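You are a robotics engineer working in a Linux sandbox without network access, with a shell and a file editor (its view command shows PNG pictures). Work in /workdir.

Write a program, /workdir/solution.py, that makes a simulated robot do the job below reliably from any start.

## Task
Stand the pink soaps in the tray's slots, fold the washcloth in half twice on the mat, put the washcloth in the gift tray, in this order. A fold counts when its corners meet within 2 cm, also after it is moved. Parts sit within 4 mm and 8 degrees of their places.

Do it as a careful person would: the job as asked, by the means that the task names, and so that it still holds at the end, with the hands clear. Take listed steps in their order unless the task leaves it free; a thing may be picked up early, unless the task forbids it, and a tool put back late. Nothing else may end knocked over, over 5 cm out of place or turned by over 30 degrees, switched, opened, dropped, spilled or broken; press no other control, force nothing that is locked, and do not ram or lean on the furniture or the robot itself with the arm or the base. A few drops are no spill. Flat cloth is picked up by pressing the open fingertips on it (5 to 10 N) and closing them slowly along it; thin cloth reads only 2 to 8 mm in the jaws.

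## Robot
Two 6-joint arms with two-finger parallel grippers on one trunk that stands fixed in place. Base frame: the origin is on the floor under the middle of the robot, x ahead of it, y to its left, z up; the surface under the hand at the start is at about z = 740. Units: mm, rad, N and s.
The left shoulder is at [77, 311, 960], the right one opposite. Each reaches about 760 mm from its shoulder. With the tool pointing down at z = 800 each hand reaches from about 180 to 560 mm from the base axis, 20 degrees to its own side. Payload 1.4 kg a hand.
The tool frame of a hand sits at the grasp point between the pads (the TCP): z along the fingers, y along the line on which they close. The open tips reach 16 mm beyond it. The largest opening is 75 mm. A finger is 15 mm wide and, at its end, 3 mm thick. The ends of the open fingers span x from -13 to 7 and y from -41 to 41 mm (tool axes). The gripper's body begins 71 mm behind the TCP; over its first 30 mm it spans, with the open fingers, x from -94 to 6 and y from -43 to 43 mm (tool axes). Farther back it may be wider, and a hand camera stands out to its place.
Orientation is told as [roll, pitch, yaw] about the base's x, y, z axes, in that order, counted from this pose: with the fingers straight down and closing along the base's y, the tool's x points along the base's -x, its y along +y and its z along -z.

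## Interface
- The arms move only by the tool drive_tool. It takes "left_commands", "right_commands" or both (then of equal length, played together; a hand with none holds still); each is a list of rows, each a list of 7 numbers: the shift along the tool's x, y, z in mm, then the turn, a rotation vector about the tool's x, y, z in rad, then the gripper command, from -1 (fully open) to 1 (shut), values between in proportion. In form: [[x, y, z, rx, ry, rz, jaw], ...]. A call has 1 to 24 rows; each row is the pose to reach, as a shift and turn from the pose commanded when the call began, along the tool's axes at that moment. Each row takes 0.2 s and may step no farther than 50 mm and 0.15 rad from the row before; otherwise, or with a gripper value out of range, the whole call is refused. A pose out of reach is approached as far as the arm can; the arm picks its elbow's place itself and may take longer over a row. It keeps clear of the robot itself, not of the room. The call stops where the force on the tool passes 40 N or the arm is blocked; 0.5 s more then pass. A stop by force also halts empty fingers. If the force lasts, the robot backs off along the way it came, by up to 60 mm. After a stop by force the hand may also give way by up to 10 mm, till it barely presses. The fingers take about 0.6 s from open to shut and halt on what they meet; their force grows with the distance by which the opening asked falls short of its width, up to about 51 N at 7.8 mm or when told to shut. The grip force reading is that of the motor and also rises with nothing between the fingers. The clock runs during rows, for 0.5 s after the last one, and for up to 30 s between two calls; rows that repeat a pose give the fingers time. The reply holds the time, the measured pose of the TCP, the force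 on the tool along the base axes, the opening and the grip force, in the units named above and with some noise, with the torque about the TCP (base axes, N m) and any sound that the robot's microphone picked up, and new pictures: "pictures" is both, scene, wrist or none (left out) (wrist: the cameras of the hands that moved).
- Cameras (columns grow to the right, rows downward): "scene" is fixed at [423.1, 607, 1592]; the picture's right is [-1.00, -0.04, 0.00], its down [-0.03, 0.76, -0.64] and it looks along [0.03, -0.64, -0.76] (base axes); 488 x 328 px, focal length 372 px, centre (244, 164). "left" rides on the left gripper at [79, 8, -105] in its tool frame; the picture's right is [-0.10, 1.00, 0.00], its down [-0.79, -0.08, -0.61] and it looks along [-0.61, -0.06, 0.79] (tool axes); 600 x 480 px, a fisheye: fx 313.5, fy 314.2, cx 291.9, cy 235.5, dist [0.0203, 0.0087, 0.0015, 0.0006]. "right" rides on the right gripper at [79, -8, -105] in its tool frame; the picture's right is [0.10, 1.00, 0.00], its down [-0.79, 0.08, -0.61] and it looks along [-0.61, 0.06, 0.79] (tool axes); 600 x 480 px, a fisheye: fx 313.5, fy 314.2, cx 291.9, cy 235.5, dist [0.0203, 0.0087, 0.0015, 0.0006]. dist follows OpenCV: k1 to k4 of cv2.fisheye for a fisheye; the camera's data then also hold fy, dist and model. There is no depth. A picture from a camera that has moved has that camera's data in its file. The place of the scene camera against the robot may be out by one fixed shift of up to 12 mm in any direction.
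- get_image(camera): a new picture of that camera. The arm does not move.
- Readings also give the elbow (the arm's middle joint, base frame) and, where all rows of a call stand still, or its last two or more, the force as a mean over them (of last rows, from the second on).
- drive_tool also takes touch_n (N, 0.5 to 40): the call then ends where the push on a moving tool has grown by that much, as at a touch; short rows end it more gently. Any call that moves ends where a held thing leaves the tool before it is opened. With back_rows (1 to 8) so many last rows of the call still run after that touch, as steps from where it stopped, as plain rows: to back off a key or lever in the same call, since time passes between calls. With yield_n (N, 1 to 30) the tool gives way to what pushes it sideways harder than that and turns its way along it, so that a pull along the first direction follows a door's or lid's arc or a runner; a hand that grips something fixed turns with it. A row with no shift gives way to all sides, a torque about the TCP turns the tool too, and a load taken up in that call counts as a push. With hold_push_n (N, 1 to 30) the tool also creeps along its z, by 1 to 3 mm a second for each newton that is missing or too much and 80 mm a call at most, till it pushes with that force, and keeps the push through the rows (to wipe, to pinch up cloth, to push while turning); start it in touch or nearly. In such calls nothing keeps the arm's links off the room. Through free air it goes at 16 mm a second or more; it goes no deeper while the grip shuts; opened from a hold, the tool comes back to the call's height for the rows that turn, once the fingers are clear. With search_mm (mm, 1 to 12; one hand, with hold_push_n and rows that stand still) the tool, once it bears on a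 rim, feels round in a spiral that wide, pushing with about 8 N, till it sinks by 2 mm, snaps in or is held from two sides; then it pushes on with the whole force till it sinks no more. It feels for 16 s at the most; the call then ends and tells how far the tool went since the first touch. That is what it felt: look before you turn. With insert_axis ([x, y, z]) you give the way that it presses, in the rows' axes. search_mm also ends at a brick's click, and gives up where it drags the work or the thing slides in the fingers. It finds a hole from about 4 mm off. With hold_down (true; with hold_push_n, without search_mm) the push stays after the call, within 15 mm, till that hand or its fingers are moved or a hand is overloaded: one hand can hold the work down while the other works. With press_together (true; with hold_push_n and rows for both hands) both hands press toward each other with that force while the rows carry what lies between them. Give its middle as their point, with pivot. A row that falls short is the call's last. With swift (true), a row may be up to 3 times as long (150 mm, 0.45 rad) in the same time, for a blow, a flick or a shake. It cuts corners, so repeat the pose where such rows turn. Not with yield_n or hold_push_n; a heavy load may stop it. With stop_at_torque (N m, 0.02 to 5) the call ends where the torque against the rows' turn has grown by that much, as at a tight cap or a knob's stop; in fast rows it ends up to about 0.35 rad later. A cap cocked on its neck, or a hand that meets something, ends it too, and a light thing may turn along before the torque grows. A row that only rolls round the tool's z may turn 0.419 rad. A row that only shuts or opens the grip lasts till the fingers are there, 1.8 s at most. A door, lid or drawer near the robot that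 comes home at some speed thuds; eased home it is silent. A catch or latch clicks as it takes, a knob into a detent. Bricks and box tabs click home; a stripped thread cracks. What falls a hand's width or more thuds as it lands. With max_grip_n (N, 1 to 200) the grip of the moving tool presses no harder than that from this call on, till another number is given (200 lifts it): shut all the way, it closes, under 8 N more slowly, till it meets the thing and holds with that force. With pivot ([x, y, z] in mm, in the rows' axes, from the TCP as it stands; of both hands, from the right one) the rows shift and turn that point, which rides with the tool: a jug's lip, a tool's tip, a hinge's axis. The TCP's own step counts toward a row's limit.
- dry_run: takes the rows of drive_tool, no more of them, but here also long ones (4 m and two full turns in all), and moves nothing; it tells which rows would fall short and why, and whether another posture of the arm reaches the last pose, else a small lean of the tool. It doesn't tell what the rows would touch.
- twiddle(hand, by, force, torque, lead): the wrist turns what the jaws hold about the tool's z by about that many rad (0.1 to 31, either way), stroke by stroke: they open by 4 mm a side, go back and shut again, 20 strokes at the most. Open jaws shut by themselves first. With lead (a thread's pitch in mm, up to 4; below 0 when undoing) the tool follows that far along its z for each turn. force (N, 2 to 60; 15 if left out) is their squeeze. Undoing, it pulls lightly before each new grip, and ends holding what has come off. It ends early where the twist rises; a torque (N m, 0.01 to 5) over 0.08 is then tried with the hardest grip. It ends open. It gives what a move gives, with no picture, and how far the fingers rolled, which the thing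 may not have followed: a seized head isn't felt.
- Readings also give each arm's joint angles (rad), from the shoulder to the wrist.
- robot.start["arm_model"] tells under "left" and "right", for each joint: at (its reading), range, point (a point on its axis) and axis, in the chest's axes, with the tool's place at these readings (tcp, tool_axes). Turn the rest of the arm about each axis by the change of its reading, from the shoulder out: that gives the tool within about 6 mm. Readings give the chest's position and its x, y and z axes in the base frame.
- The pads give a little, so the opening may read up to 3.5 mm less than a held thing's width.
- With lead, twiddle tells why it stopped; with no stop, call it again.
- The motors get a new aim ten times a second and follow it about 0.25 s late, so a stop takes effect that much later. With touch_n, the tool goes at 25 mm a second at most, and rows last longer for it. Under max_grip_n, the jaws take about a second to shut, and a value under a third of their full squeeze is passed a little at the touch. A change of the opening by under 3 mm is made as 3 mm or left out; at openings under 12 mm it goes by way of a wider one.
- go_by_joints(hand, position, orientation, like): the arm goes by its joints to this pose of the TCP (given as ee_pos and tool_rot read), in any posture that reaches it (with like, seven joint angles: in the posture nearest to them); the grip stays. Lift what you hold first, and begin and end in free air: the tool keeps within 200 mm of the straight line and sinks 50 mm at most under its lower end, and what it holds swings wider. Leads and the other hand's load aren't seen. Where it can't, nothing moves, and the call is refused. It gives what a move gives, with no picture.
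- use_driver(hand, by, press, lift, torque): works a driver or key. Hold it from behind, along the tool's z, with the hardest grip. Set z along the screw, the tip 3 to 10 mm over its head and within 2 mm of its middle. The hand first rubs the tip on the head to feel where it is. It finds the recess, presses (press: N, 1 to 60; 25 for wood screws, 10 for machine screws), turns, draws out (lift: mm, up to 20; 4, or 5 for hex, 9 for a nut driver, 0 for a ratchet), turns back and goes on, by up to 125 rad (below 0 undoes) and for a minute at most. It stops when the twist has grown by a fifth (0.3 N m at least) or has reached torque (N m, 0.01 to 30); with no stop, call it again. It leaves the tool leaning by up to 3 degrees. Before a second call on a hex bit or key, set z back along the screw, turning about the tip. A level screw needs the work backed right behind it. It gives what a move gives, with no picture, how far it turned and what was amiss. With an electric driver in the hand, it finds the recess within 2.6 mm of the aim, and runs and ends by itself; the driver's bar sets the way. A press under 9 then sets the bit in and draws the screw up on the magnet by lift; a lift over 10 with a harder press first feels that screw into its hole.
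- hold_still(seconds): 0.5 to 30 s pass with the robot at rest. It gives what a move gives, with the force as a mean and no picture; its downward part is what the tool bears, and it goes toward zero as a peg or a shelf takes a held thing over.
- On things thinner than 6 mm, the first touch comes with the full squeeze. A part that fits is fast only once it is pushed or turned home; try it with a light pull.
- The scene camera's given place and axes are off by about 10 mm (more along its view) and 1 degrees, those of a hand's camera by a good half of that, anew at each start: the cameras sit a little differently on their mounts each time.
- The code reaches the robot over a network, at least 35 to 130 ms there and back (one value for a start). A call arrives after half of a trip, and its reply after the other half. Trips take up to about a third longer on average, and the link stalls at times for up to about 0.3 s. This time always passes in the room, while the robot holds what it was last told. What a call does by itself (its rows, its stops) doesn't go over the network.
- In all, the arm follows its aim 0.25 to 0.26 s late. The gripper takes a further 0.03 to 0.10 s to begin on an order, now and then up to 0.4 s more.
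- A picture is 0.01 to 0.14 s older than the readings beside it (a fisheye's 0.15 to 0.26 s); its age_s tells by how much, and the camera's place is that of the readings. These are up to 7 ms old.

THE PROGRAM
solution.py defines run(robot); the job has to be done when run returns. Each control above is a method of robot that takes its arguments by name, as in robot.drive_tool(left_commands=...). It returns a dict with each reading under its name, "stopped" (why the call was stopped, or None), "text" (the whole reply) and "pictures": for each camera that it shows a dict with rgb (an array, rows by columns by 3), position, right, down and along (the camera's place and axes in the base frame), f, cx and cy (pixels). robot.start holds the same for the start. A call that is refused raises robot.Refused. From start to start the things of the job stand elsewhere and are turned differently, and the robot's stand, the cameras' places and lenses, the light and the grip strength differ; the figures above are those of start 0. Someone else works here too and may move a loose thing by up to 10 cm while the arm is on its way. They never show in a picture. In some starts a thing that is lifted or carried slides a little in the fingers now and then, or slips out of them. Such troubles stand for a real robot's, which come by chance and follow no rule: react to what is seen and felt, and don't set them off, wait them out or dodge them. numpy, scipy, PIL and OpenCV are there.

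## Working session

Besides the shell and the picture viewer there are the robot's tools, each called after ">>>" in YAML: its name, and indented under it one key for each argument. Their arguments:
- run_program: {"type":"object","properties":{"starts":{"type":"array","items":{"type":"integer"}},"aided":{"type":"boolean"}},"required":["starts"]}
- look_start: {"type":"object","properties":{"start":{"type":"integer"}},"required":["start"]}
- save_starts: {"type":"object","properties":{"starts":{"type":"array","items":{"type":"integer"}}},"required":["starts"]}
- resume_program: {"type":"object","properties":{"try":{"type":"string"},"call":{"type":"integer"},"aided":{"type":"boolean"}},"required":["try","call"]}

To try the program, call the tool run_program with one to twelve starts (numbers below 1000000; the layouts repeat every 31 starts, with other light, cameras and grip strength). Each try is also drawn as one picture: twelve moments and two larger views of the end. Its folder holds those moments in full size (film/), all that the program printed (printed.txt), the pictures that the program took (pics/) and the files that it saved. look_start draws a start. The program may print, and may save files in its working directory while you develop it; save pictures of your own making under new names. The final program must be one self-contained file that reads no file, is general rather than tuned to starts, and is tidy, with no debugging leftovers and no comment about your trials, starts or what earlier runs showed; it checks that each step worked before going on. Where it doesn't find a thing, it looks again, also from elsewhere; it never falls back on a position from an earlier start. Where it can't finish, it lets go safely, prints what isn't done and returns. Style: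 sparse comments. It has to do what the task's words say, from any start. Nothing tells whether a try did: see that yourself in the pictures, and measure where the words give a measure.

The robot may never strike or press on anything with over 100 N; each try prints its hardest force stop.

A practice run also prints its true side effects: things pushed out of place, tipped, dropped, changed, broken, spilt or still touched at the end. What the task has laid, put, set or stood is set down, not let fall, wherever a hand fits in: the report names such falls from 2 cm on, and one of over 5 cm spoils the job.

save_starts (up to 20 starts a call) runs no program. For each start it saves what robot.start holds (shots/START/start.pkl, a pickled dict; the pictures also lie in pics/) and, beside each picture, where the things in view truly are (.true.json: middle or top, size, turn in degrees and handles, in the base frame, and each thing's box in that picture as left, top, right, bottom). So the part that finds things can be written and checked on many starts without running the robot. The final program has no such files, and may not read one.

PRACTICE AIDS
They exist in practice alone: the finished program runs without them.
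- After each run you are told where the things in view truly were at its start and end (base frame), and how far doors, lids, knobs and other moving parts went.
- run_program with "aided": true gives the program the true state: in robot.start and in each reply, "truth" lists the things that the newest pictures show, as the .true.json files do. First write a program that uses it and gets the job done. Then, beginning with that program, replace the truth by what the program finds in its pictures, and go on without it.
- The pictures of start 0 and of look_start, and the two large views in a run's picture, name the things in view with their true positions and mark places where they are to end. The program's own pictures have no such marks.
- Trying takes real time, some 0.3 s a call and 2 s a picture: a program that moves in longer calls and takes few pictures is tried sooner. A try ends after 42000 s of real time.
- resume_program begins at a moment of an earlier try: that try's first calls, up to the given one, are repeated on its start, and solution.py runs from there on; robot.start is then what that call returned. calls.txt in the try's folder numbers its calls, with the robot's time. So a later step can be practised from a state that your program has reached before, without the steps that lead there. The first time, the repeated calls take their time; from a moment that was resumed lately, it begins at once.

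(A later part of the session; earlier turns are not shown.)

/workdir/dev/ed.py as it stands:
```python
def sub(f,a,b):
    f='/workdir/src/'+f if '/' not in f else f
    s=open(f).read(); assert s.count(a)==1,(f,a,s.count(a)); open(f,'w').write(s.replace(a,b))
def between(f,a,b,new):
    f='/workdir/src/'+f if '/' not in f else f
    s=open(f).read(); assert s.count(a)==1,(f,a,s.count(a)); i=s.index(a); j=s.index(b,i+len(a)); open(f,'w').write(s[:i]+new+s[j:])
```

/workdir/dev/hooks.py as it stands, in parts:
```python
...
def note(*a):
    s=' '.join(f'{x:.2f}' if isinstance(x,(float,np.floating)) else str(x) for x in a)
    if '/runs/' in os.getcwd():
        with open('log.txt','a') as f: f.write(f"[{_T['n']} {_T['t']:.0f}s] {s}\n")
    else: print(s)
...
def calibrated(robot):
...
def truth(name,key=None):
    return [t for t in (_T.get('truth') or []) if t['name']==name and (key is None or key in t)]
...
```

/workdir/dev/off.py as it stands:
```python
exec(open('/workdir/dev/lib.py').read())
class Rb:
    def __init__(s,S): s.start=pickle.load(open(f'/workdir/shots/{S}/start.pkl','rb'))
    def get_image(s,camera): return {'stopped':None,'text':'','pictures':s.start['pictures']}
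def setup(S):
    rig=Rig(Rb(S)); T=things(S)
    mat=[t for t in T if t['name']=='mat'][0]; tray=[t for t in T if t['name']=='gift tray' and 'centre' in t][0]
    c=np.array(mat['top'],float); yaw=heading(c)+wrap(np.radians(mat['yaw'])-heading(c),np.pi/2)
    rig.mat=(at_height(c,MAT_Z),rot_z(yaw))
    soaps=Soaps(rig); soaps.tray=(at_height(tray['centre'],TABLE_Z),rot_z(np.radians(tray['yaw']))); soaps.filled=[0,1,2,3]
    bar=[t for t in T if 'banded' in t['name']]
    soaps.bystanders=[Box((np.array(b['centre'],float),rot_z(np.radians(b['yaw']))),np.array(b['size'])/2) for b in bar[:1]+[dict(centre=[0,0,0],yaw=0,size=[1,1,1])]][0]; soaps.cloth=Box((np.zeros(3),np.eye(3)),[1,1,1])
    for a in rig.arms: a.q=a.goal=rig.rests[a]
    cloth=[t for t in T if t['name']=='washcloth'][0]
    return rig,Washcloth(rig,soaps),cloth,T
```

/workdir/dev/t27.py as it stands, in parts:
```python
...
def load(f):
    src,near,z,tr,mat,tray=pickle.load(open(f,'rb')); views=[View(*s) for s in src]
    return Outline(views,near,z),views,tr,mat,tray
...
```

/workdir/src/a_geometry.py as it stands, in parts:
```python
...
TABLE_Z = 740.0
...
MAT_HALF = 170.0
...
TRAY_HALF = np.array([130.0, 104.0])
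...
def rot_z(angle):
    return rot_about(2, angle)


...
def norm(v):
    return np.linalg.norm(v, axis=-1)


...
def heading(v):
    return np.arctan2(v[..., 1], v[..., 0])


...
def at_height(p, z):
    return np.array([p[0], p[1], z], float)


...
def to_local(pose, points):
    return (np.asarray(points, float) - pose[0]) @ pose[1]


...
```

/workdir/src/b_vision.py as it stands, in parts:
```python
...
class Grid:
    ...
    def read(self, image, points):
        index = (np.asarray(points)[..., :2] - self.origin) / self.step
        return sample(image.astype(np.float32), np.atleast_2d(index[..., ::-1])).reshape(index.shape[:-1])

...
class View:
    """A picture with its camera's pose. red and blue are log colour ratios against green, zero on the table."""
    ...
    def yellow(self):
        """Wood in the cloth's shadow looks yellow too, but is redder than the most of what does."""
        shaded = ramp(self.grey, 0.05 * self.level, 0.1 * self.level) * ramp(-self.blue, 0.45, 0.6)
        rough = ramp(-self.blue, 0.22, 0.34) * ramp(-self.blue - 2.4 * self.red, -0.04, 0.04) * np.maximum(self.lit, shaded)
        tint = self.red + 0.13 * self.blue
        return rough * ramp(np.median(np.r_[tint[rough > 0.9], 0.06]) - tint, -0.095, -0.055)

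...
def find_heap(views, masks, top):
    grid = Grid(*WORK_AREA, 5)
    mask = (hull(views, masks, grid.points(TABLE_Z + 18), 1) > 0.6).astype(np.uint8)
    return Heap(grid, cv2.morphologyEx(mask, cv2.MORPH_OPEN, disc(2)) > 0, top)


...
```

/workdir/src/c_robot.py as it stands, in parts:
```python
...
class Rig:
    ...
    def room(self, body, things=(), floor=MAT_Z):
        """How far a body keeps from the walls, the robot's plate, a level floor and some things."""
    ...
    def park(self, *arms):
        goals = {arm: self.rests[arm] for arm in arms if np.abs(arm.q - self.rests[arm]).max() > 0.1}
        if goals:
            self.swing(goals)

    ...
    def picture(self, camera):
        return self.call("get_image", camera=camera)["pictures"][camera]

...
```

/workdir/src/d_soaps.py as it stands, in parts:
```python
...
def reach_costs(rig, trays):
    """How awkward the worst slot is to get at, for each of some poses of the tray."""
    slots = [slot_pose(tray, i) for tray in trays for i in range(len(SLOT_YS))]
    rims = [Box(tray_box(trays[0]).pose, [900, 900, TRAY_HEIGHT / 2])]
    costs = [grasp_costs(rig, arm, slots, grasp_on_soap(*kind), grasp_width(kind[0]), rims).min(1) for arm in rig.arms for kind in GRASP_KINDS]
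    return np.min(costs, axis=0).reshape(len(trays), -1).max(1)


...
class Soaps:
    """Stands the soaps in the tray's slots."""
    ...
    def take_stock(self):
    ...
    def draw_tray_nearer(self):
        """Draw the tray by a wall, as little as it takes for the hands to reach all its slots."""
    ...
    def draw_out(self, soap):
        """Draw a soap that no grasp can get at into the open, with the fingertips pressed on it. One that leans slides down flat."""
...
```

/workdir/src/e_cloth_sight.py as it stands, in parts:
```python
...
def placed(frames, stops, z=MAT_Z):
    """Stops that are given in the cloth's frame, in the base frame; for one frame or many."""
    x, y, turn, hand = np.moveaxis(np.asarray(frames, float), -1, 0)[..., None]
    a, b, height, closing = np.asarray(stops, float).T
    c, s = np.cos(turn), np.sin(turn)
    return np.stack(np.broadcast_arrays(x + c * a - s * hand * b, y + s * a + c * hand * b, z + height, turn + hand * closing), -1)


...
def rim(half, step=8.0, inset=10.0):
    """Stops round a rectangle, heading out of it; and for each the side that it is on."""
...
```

```bash
cd /workdir; python3 - <<'E'
exec(open('dev/ed.py').read())
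f='d_soaps.py'
between(f,"        rig, steps = self.rig, np.arange(-60, 61, 10)","        room = rig.room((rims, 0)",'''        rig, steps = self.rig, np.arange(-50, 51, 10)
        frame = np.r_[self.tray[0][:2], heading(self.tray[1][:, 0]), 1]
        moves = np.array(list(itertools.product(steps, steps, np.radians(np.arange(-25, 26, 6.25)), [0])))
        rims = placed(frame + moves, rim(TRAY_HALF, 30, 0)[0], TABLE_Z + 15)[..., :3]
        on_mat = np.maximum(MAT_HALF - np.abs(to_local(rig.mat, rims)[..., :2]).max(-1), 0).max(-1)
        # The soft wrist leaves the tray short of where it is led.
        trays = [(at_height(goal, self.tray[0][2]), rot_z(goal[2])) for goal in frame + moves * [0.85, 0.85, 0.72, 0]]
        in_all = self.drawn + moves
        costs = 3 * reach_costs(rig, trays) + (norm(in_all[:, :2]) / 43) ** 10 + (in_all[:, 2] / 0.46) ** 10 + np.abs(moves[:, 2]) + on_mat / 20
        costs += 0.6 * moves.any(1)
''')
E
cat > dev/t116.py <<'E'
exec(open('/workdir/dev/off.py').read())
rig,w,cloth,T=setup(15); soaps=w.soaps; soaps.filled=[]
srcs,tray,loose=pickle.load(open(sorted(glob.glob('/workdir/runs/102_start1007/k*stock.pkl'))[0],'rb')); views=[View(*s) for s in srcs]
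soaps.cloth=find_heap(views,[v.yellow() for v in views],785)
for tray,drawn in ((soaps.tray,np.zeros(4)),((np.array([594,-143,740.]),rot_z(np.radians(37))),np.array([-28,-16,-0.26,0]))):
    soaps.tray,soaps.drawn=tray,drawn; t=time.time()
    try: soaps.draw_tray_nearer()
    except AttributeError as e: print(time.time()-t)
print([round(reach_costs(r,[w.soaps.tray])[0],2) for r,w,*_ in map(setup,range(31))])
E
python3 dev/t116.py | cut -c1-600; cat > exp/e51.py <<'E'
def run(robot):
    rig,mat=calibrated(robot); soaps=Soaps(rig); soaps.tray=(np.array([594,-143,740.]),rot_z(np.radians(37))); soaps.filled=[1,2,3]
    soaps.take_stock(); soaps.draw_out(soaps.loose[0])
    rig.park(*rig.arms); rig.picture('scene'); note('TRUE',[(t['centre'],t['yaw'],t['tilt']) for t in truth('guest soap')])
    soaps.take_stock(); soaps.draw_out(soaps.loose[0])
    rig.park(*rig.arms); rig.picture('scene'); note('TRUE',[(t['centre'],t['yaw'],t['tilt']) for t in truth('guest soap')])
E
python3 dev/build.py exp/e51.py
```

```text
  plan <__main__.Task object at 0x7f9cb14e6c40> cost 0.03 0.03 4 [('right', [[-38.0, 10.0], [-63.0, 10.0]])]
DRAW TRAY [-40.     0.    -0.44   0.  ] 8.47 {<__main__.Arm object at 0x7f9cb1469950>: array([[ 543.81, -227.08,  755.  ,   -0.66,    0.17,   -0.  ],
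       [ 468.84, -184.66,  755.  ,   -1.1 ,    0.17,   -0.  ]])}
6.262101650238037
  plan <__main__.Task object at 0x7f9cb0f0cb50> cost 0.00 0.00 4 [('right', [[-53.0, 0.0], [-59.0, 0.0]])]
DRAW TRAY [  0.   -10.    -0.11   0.  ] 6.57 {<__main__.Arm object at 0x7f9cb1469950>: array([[ 492.57, -219.43,  755.  ,   -0.93,    0.  ,   -0.  ],
       [ 484.86, -217.93,  755.  ,   -1.03,    0.  ,   -0.  ]])}
7.025449752807617
[np.float64(0.24), np.float64(0.34), np.float64(0.15), np.float64(0.1), np.float64(0.3), np.float64(0.18), np.float64(0.53), np.float64(0.08), np.float64(0.12), np.float64(0.37), np.float64(0.08), np.float64(0.55), np.float64(0.24), np.float64(0.37), np.float64(0.08), np.float64(inf), np.float64(0.08), np.float64(0.15), np.float64(0.29), np.float64(0.24), np.float64(0.2), np.float64(0.15), np.float64(0.1), np.float64(0.34), np.float64(0.19), np.float64(0.15), np.float64(0.18), np.float64(0.76), np.float64(0.08), np.float64(0.24), np.float64(0.24)]
```

>>> resume_program:
  try: "101_start1007"
  call: 437
  aided: true

```text
start 1007: the program ran to its end; ended at 1077 s after 48 calls; force stops 0; side effects: none; picture: runs/103_start1007/film.png
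truly, at the start (base frame, mm): gift tray middle [622.0, -127.0, 756.0], turned 52.0 degrees; guest soap middle [288.0, 223.0, 767.0], turned 139.0 degrees; guest soap middle [364.0, 247.0, 767.0], turned -144.0 degrees; guest soap middle [572.0, 256.0, 767.0], turned -2.0 degrees; guest soap middle [450.0, 233.0, 767.0], turned 148.0 degrees; washcloth middle [341.0, 23.0, 760.0], its own corners [[354.0, 25.0, 745.0], [429.0, -59.0, 745.0], [221.0, 30.0, 745.0], [346.0, 162.0, 746.0]], 40% lying open; mat top [388.0, 10.0, 742.0], turned -90.0 degrees; gift tray top [601.0, -154.0, 747.0], turned 52.0 degrees; brown mailer right front ear middle [270.0, 483.0, 741.0], turned to -0.0 degrees (shut 90.0, open 0.0); brown mailer front wall middle [269.0, 590.0, 741.0], turned to 0.0 degrees (shut 90.0, open 0.0); brown mailer right outer wall middle [347.0, 474.0, 741.0], turned to -0.0 degrees (shut 90.0, open 0.0); brown mailer right wall top middle [347.0, 443.0, 741.0], turned to -0.0 degrees (shut 90.0, open 0.0); brown mailer right inner wall middle [347.0, 413.0, 741.0], turned to -0.0 degrees (shut 90.0, open 0.0); brown mailer middle [347.0, 590.0, 741.0], turned -90.0 degrees; banded soap bar middle [348.0, 320.0, 755.0], turned -4.0 degrees; brown mailer right back ear middle [425.0, 483.0, 741.0], turned to 0.0 degrees (shut 90.0, open 0.0)
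truly, at the end (base frame, mm): gift tray middle [594.0, -143.0, 757.0], turned 37.0 degrees; guest soap middle [652.0, -65.0, 773.0], turned 37.0 degrees; guest soap middle [341.0, 233.0, 752.0], turned -164.0 degrees; guest soap middle [622.0, -26.0, 773.0], turned -143.0 degrees; guest soap middle [684.0, -105.0, 773.0], turned 37.0 degrees; washcloth middle [341.0, 23.0, 760.0], its own corners [[354.0, 25.0, 745.0], [429.0, -59.0, 745.0], [221.0, 30.0, 745.0], [346.0, 162.0, 746.0]], 40% lying open; mat top [388.0, 10.0, 742.0], turned -90.0 degrees; gift tray top [567.0, -164.0, 747.0], turned 37.0 degrees; banded soap bar middle [348.0, 320.0, 755.0], turned -4.0 degrees; brown mailer right front ear middle [270.0, 483.0, 741.0], turned to -0.0 degrees (shut 90.0, open 0.0); brown mailer right inner wall middle [347.0, 413.0, 741.0], turned to -0.0 degrees (shut 90.0, open 0.0); brown mailer right wall top middle [347.0, 443.0, 741.0], turned to -0.0 degrees (shut 90.0, open 0.0); brown mailer right outer wall middle [347.0, 474.0, 741.0], turned to -0.0 degrees (shut 90.0, open 0.0); brown mailer right back ear middle [425.0, 483.0, 741.0], turned to 0.0 degrees (shut 90.0, open 0.0); brown mailer front wall middle [269.0, 590.0, 741.0], turned to 0.0 degrees (shut 90.0, open 0.0); brown mailer middle [347.0, 590.0, 741.0], turned -90.0 degrees
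truly, parts that move: brown mailer right front ear turns from 90 (shut) to 0 (open) degrees: -0 at the start, -0 to -0 on the way, -0 at the end; brown mailer front wall turns from 90 (shut) to 0 (open) degrees: 0 at the start, 0 to 0 on the way, 0 at the end; brown mailer right outer wall turns from 90 (shut) to 0 (open) degrees: -0 at the start, -0 to -0 on the way, -0 at the end; brown mailer right wall top turns from 90 (shut) to 0 (open) degrees: -0 at the start, -0 to -0 on the way, -0 at the end; brown mailer right inner wall turns from 90 (shut) to 0 (open) degrees: -0 at the start, -0 to -0 on the way, -0 at the end; brown mailer right back ear turns from 90 (shut) to 0 (open) degrees: 0 at the start, 0 to 0 on the way, 0 at the end; brown mailer right lid wing turns from 90 (shut) to 0 (open) degrees: 0 at the start, 0 to 0 on the way, 0 at the end; brown mailer back wall turns from 90 (shut) to 0 (open) degrees: -0 at the start, -0 to -0 on the way, -0 at the end
```

```bash
cd /workdir; grep -E "DRAW|drawn|TRUE|SURPRISE|STRAY|  soap|  !" -A1 runs/103_start1007/log.txt | grep -v "^--\|WAY\|  true" | cut -c1-220
```

```text
[19 1009s]   soap [344.6  259.81 752.74] 25.09 False 361 1011 0.88
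[19 1009s] DRAW OUT [344.6  259.81 752.74] [0. 1. 0.] {<<run_path>.Arm object at 0x7f775d7bc980>: array([[344.6 , 259.81, 764.74,  -1.57,   0.  ,  -0.  ],
       [344.6 , 214.81, 764.71,  -1.57,   0.  ,  -0.  ]])}
[22 1019s] drawn [ 5.54 -4.43  2.41  1.05  1.16 -0.51] [-2.2  3.2  4.6]
[25 1025s] TRUE [([652.0, -65.0, 773.0], 37.0, 1), ([342.0, 246.0, 752.0], -162.0, 90), ([622.0, -26.0, 773.0], -143.0, 1), ([684.0, -105.0, 773.0], 37.0, 1)]
[33 1041s]   slot cover 1 1.00
[42 1059s]   soap [343.04 246.4  752.34] 107.51 False 575 955 0.97
[42 1059s] heaps [31550, 5650]
[42 1059s] DRAW OUT [343.04 246.4  752.34] [0. 1. 0.] {<<run_path>.Arm object at 0x7f775d7bc980>: array([[343.04, 246.4 , 764.34,  -1.57,   0.  ,  -0.  ],
       [343.04, 201.4 , 764.32,  -1.57,   0.  ,  -0.  ]])}
[45 1071s] drawn [ 6.04 -4.79  2.27  1.09  1.26 -0.36] [-2.8  2.   5.8]
[48 1077s] TRUE [([652.0, -65.0, 773.0], 37.0, 1), ([341.0, 233.0, 752.0], -164.0, 90), ([622.0, -26.0, 773.0], -143.0, 1), ([684.0, -105.0, 773.0], 37.0, 1)]
```

```bash
cd /workdir && python3 dev/build.py final && cp solution.py old/final_5.py && rm -rf old/src_final_5 && cp -r src old/src_final_5 && awk 'length>150' solution.py | wc -l && wc solution.py && diff old/final_4.py solution.py
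```

```text
0
  2676  17239 139628 solution.py
1417a1418,1419
>         sight = soap[0] + np.linspace(0.3, 1, 8)[:, None] * (turns @ self.rig.right.eye()[0])[..., None, :]
>         costs += 1.5 * (self.rig.room((sight + 20 * UP, 0), things) < 14)
1632c1634,1635
<             raise Trouble("no soap can be brought to the slots that are still empty")
---
>             self.draw_out(choice[0])
>             raise Surprise("no soap can be brought to the slots that are still empty")
1644c1647
<         rig, steps = self.rig, np.arange(-60, 61, 10)
---
>         rig, steps = self.rig, np.arange(-50, 51, 10)
1646c1649
<         moves = np.array(list(itertools.product(steps, steps, np.radians([-20, -10, 0, 10, 20]), [0])))
---
>         moves = np.array(list(itertools.product(steps, steps, np.radians(np.arange(-25, 26, 6.25)), [0])))
1649c1652,1653
<         trays = [(at_height(goal, self.tray[0][2]), rot_z(goal[2])) for goal in frame + moves]
---
>         # The soft wrist leaves the tray short of where it is led.
>         trays = [(at_height(goal, self.tray[0][2]), rot_z(goal[2])) for goal in frame + moves * [0.85, 0.85, 0.72, 0]]
1651c1655
<         costs = reach_costs(rig, trays) + (norm(in_all[:, :2]) / 40) ** 6 + (in_all[:, 2] / 0.36) ** 6 + np.abs(moves[:, 2]) + on_mat / 20
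---
>         costs = 3 * reach_costs(rig, trays) + (norm(in_all[:, :2]) / 43) ** 10 + (in_all[:, 2] / 0.46) ** 10 + np.abs(moves[:, 2]) + on_mat / 20
1660,1663c1664
<             arm = plan[1].arm
<             start, end = zip(*fingers_at(plan[2][arm]))
<             rig.park(rig.other(arm))
<             rig.swing({arm: arm.joints(shifted(start, HOVER * UP))}, {arm: WALL_GRIP.opening})
---
>             arm, start, end = self.approach(*plan[1:])
1672a1674,1698
>     def draw_out(self, soap):
>         """Draw a soap that no grasp can get at into the open, with the fingertips pressed on it. One that leans slides down flat."""
>         rig, things, slopes = self.rig, self.solids(soap), np.abs(soap[1][2])
>         top = soap[0] + UP / np.max(slopes / SOAP_HALF)
>         level = soap[0][2] - slopes @ SOAP_HALF + 2 * SOAP_HALF[1] if slopes[1] > 0.5 else top[2]
>         tasks, costs = [], []
>         for arm, bearing, closing in itertools.product(rig.arms, np.arange(16) * np.pi / 8, np.arange(4) * np.pi / 4):
>             goal = soap[0] + at_height(45 * direction(bearing), 0)
>             tasks.append(Task(arm, RAKE, np.array([[*top, closing]]), np.array([[*goal[:2], level, closing]])))
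>             costs.append(tasks[-1].cost() - min(rig.room((goal[None], 0), things, floor=0), 90) / 10)
>         plan = best_plan(rig, tasks, costs, lambda task: [task], things)
>         if plan:
>             arm, start, end = self.approach(*plan[1:])
>             rig.settle({arm: shifted(start, 15 * UP)}, RAKE.tolerance)
>             rig.follow({arm: [start, end]}, 6, pushes={arm: -RAKE.force * UP})
>             self.withdraw(arm, end)
> 
>     def approach(self, task, routes):
>         """Bring a hand over the start of a straight route; gives the arm and the poses at both ends."""
>         rig, arm = self.rig, task.arm
>         start, end = zip(*fingers_at(routes[arm]))
>         rig.park(rig.other(arm))
>         rig.swing({arm: arm.joints(shifted(start, HOVER * UP))}, {arm: task.grip.opening})
>         return arm, start, end
> 
2065a2092
> RAKE = Grip(14, 7, 0.0, 0, 2, stiffness=1000.0)
```

>>> run_program:
  starts: [1038]

```text
start 1038: the program ran to its end; ended at 4000 s after 1732 calls; force stops 1, the hardest at 43 N; side effects: none; picture: runs/104_start1038/film.png
truly, at the start (base frame, mm): gift tray middle [622.0, -127.0, 756.0], turned 52.0 degrees; guest soap middle [288.0, 223.0, 767.0], turned 139.0 degrees; guest soap middle [364.0, 247.0, 767.0], turned -144.0 degrees; guest soap middle [572.0, 256.0, 767.0], turned -2.0 degrees; guest soap middle [450.0, 233.0, 767.0], turned 148.0 degrees; washcloth middle [341.0, 23.0, 760.0], its own corners [[354.0, 25.0, 745.0], [429.0, -59.0, 745.0], [221.0, 30.0, 745.0], [346.0, 162.0, 746.0]], 40% lying open; mat top [388.0, 10.0, 742.0], turned -90.0 degrees; gift tray top [601.0, -154.0, 747.0], turned 52.0 degrees; banded soap bar middle [348.0, 320.0, 755.0],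 turned -4.0 degrees; brown mailer right inner wall middle [347.0, 413.0, 741.0], turned to -0.0 degrees (shut 90.0, open 0.0); brown mailer right wall top middle [347.0, 443.0, 741.0], turned to -0.0 degrees (shut 90.0, open 0.0); brown mailer right outer wall middle [347.0, 474.0, 741.0], turned to -0.0 degrees (shut 90.0, open 0.0); brown mailer right front ear middle [270.0, 483.0, 741.0], turned to -0.0 degrees (shut 90.0, open 0.0); brown mailer right back ear middle [425.0, 483.0, 741.0], turned to 0.0 degrees (shut 90.0, open 0.0); brown mailer right lid wing middle [504.0, 493.0, 741.0], turned to 0.0 degrees (shut 90.0, open 0.0); brown mailer middle [347.0, 590.0, 741.0], turned -90.0 degrees
truly, at the end (base frame, mm): gift tray middle [583.0, -138.0, 757.0], turned 27.0 degrees; guest soap middle [679.0, -118.0, 773.0], turned 27.0 degrees; guest soap middle [701.0, -161.0, 772.0], turned -153.0 degrees; guest soap middle [633.0, -28.0, 773.0], turned -153.0 degrees; guest soap middle [655.0, -72.0, 773.0], turned 27.0 degrees; washcloth middle [567.0, -157.0, 760.0], its own corners [[596.0, -69.0, 761.0], [601.0, -75.0, 771.0], [607.0, -78.0, 775.0], [606.0, -72.0, 749.0]], 25% lying open; mat top [388.0, 10.0, 742.0], turned -90.0 degrees; gift tray top [553.0, -154.0, 747.0], turned 27.0 degrees; brown mailer right outer wall middle [347.0, 474.0, 741.0], turned to -0.0 degrees (shut 90.0, open 0.0); brown mailer right wall top middle [347.0, 443.0, 741.0], turned to -0.0 degrees (shut 90.0, open 0.0); brown mailer right inner wall middle [347.0, 413.0, 741.0], turned to -0.0 degrees (shut 90.0, open 0.0); brown mailer middle [347.0, 590.0, 741.0], turned -90.0 degrees; banded soap bar middle [337.0, 310.0, 755.0], turned 2.0 degrees; brown mailer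 right back ear middle [425.0, 483.0, 741.0], turned to 0.0 degrees (shut 90.0, open 0.0); brown mailer back wall middle [426.0, 590.0, 741.0], turned to -0.0 degrees (shut 90.0, open 0.0)
truly, parts that move: brown mailer right inner wall turns from 90 (shut) to 0 (open) degrees: -0 at the start, -0 to -0 on the way, -0 at the end; brown mailer right wall top turns from 90 (shut) to 0 (open) degrees: -0 at the start, -0 to -0 on the way, -0 at the end; brown mailer right outer wall turns from 90 (shut) to 0 (open) degrees: -0 at the start, -0 to -0 on the way, -0 at the end; brown mailer right front ear turns from 90 (shut) to 0 (open) degrees: -0 at the start, -0 to -0 on the way, -0 at the end; brown mailer right back ear turns from 90 (shut) to 0 (open) degrees: 0 at the start, 0 to 0 on the way, 0 at the end; brown mailer right lid wing turns from 90 (shut) to 0 (open) degrees: 0 at the start, 0 to 0 on the way, 0 at the end; brown mailer front wall turns from 90 (shut) to 0 (open) degrees: 0 at the start, 0 to 0 on the way, 0 at the end; brown mailer left front ear turns from 90 (shut) to 0 (open) degrees: -0 at the start, -0 to -0 on the way, -0 at the end
Done.
```

View /workdir/runs/104_start1038/film.png

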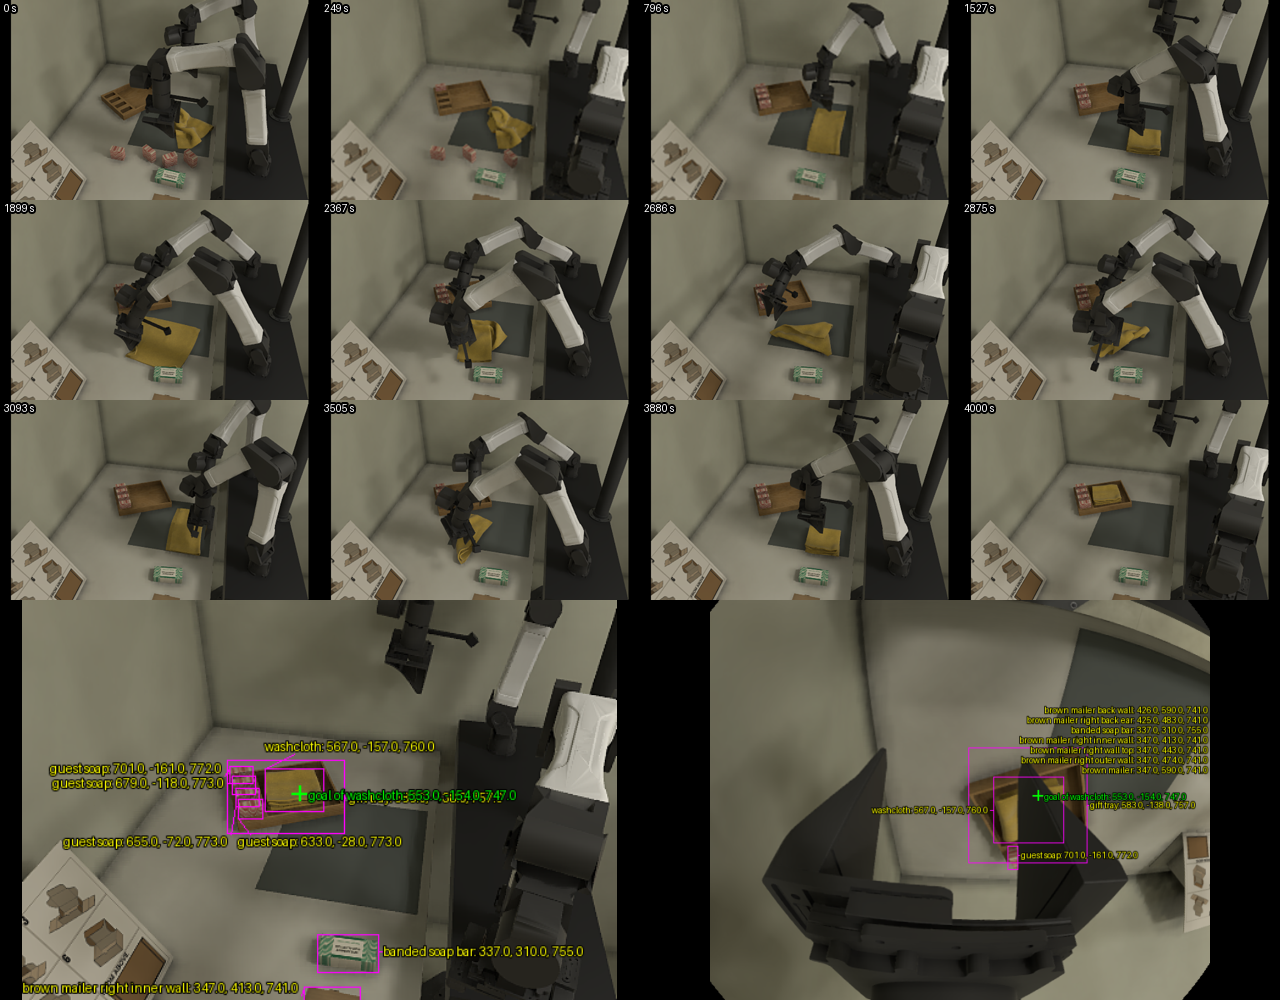

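```bash
cd /workdir && cat runs/104_start1038/printed.txt | tail -20; grep -n -i "stop" runs/104_start1038/calls.txt | head
```

```text
Done.
```

>>> run_program:
  starts: [1009]

```text
start 1009: the program ran to its end; ended at 1309 s after 631 calls; force stops 0; side effects: none; picture: runs/105_start1009/film.png
truly, at the start (base frame, mm): gift tray middle [489.0, -300.0, 755.0], turned 16.0 degrees; guest soap middle [397.0, 245.0, 767.0], turned 3.0 degrees; guest soap middle [527.0, 287.0, 767.0], turned -12.0 degrees; guest soap middle [237.0, 286.0, 767.0], turned -87.0 degrees; guest soap middle [520.0, 195.0, 768.0], turned -91.0 degrees; washcloth middle [355.0, 7.0, 760.0], its own corners [[369.0, 3.0, 745.0], [449.0, -71.0, 745.0], [237.0, 10.0, 745.0], [329.0, 151.0, 746.0]], 43% lying open; mat top [388.0, 10.0, 742.0], turned -90.0 degrees; gift tray top [457.0, -309.0, 745.0], turned 16.0 degrees; brown mailer right front ear middle [270.0, 483.0, 741.0], turned to -0.0 degrees (shut 90.0, open 0.0); brown mailer right outer wall middle [347.0, 474.0, 741.0], turned to -0.0 degrees (shut 90.0, open 0.0); brown mailer right wall top middle [347.0, 443.0, 741.0], turned to -0.0 degrees (shut 90.0, open 0.0); brown mailer front wall middle [269.0, 590.0, 741.0], turned to 0.0 degrees (shut 90.0, open 0.0); brown mailer right inner wall middle [347.0, 413.0, 741.0], turned to -0.0 degrees (shut 90.0, open 0.0); brown mailer middle [347.0, 590.0, 741.0], turned -90.0 degrees; banded soap bar middle [348.0, 320.0, 755.0], turned -4.0 degrees; brown mailer right back ear middle [425.0, 483.0, 741.0], turned to 0.0 degrees (shut 90.0, open 0.0)
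truly, at the end (base frame, mm): gift tray middle [491.0, -298.0, 755.0], turned 15.0 degrees; guest soap middle [600.0, -345.0, 772.0], turned -165.0 degrees; guest soap middle [574.0, -249.0, 772.0], turned -165.0 degrees; guest soap middle [562.0, -200.0, 772.0], turned -165.0 degrees; guest soap middle [587.0, -297.0, 772.0], turned -165.0 degrees; washcloth middle [457.0, -307.0, 757.0], its own corners [[375.0, -272.0, 765.0], [377.0, -266.0, 748.0], [379.0, -260.0, 753.0], [373.0, -259.0, 762.0]], 27% lying open; mat top [388.0, 10.0, 742.0], turned -90.0 degrees; gift tray top [458.0, -307.0, 745.0], turned 15.0 degrees; brown mailer right front ear middle [270.0, 483.0, 741.0], turned to -0.0 degrees (shut 90.0, open 0.0); banded soap bar middle [348.0, 320.0, 755.0], turned -4.0 degrees; brown mailer right inner wall middle [347.0, 413.0, 741.0], turned to -0.0 degrees (shut 90.0, open 0.0); brown mailer right wall top middle [347.0, 443.0, 741.0], turned to -0.0 degrees (shut 90.0, open 0.0); brown mailer right outer wall middle [347.0, 474.0, 741.0], turned to -0.0 degrees (shut 90.0, open 0.0); brown mailer front wall middle [269.0, 590.0, 741.0], turned to 0.0 degrees (shut 90.0, open 0.0); brown mailer right back ear middle [425.0, 483.0, 741.0], turned to 0.0 degrees (shut 90.0, open 0.0); brown mailer middle [347.0, 590.0, 741.0], turned -90.0 degrees
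truly, parts that move: brown mailer right front ear turns from 90 (shut) to 0 (open) degrees: -0 at the start, -0 to -0 on the way, -0 at the end; brown mailer right outer wall turns from 90 (shut) to 0 (open) degrees: -0 at the start, -0 to -0 on the way, -0 at the end; brown mailer right wall top turns from 90 (shut) to 0 (open) degrees: -0 at the start, -0 to -0 on the way, -0 at the end; brown mailer front wall turns from 90 (shut) to 0 (open) degrees: 0 at the start, 0 to 0 on the way, 0 at the end; brown mailer right inner wall turns from 90 (shut) to 0 (open) degrees: -0 at the start, -0 to -0 on the way, -0 at the end; brown mailer right back ear turns from 90 (shut) to 0 (open) degrees: 0 at the start, 0 to 0 on the way, 0 at the end; brown mailer right lid wing turns from 90 (shut) to 0 (open) degrees: 0 at the start, 0 to 0 on the way, 0 at the end; brown mailer back wall turns from 90 (shut) to 0 (open) degrees: -0 at the start, -0 to -0 on the way, -0 at the end
Done.
```

>>> run_program:
  starts: [1010]

```text
start 1010: the program ran to its end; ended at 959 s after 486 calls; force stops 0; side effects: none; picture: runs/106_start1010/film.png
truly, at the start (base frame, mm): gift tray middle [533.0, -242.0, 756.0], turned -89.0 degrees; guest soap middle [247.0, 253.0, 767.0], turned -92.0 degrees; guest soap middle [613.0, 176.0, 767.0], turned 152.0 degrees; guest soap middle [397.0, 243.0, 767.0], turned 81.0 degrees; guest soap middle [620.0, 244.0, 767.0], turned -78.0 degrees; washcloth middle [341.0, 23.0, 760.0], its own corners [[354.0, 25.0, 745.0], [429.0, -59.0, 745.0], [221.0, 30.0, 745.0], [346.0, 162.0, 746.0]], 40% lying open; mat top [388.0, 10.0, 742.0], turned -90.0 degrees; gift tray top [532.0, -208.0, 747.0], turned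 -89.0 degrees; banded soap bar middle [348.0, 320.0, 755.0], turned -4.0 degrees; brown mailer right inner wall middle [347.0, 413.0, 741.0], turned to -0.0 degrees (shut 90.0, open 0.0); brown mailer right wall top middle [347.0, 443.0, 741.0], turned to -0.0 degrees (shut 90.0, open 0.0); brown mailer right outer wall middle [347.0, 474.0, 741.0], turned to -0.0 degrees (shut 90.0, open 0.0); brown mailer right front ear middle [270.0, 483.0, 741.0], turned to -0.0 degrees (shut 90.0, open 0.0); brown mailer right back ear middle [425.0, 483.0, 741.0], turned to 0.0 degrees (shut 90.0, open 0.0)
truly, at the end (base frame, mm): gift tray middle [532.0, -242.0, 756.0], turned -90.0 degrees; guest soap middle [606.0, -335.0, 772.0], turned 90.0 degrees; guest soap middle [506.0, -335.0, 772.0], turned 90.0 degrees; guest soap middle [556.0, -336.0, 772.0], turned -90.0 degrees; guest soap middle [456.0, -336.0, 772.0], turned -90.0 degrees; washcloth middle [529.0, -217.0, 759.0], its own corners [[455.0, -166.0, 750.0], [467.0, -162.0, 774.0], [457.0, -160.0, 764.0], [455.0, -157.0, 758.0]], 25% lying open; mat top [388.0, 10.0, 742.0], turned -90.0 degrees; gift tray top [531.0, -208.0, 747.0], turned -90.0 degrees; banded soap bar middle [348.0, 320.0, 755.0], turned -4.0 degrees; brown mailer right front ear middle [270.0, 483.0, 741.0], turned to -0.0 degrees (shut 90.0, open 0.0); brown mailer right inner wall middle [347.0, 413.0, 741.0], turned to -0.0 degrees (shut 90.0, open 0.0); brown mailer right wall top middle [347.0, 443.0, 741.0], turned to -0.0 degrees (shut 90.0, open 0.0); brown mailer right outer wall middle [347.0, 474.0, 741.0], turned to -0.0 degrees (shut 90.0, open 0.0); brown mailer right back ear middle [425.0, 483.0, 741.0], turned to 0.0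 degrees (shut 90.0, open 0.0); brown mailer front wall middle [269.0, 590.0, 741.0], turned to 0.0 degrees (shut 90.0, open 0.0); brown mailer middle [347.0, 590.0, 741.0], turned -90.0 degrees
truly, parts that move: brown mailer right inner wall turns from 90 (shut) to 0 (open) degrees: -0 at the start, -0 to -0 on the way, -0 at the end; brown mailer right wall top turns from 90 (shut) to 0 (open) degrees: -0 at the start, -0 to -0 on the way, -0 at the end; brown mailer right outer wall turns from 90 (shut) to 0 (open) degrees: -0 at the start, -0 to -0 on the way, -0 at the end; brown mailer right front ear turns from 90 (shut) to 0 (open) degrees: -0 at the start, -0 to -0 on the way, -0 at the end; brown mailer right back ear turns from 90 (shut) to 0 (open) degrees: 0 at the start, 0 to 0 on the way, 0 at the end; brown mailer front wall turns from 90 (shut) to 0 (open) degrees: 0 at the start, 0 to 0 on the way, 0 at the end; brown mailer right lid wing turns from 90 (shut) to 0 (open) degrees: 0 at the start, 0 to 0 on the way, 0 at the end; brown mailer back wall turns from 90 (shut) to 0 (open) degrees: -0 at the start, -0 to -0 on the way, -0 at the end
Done.
```

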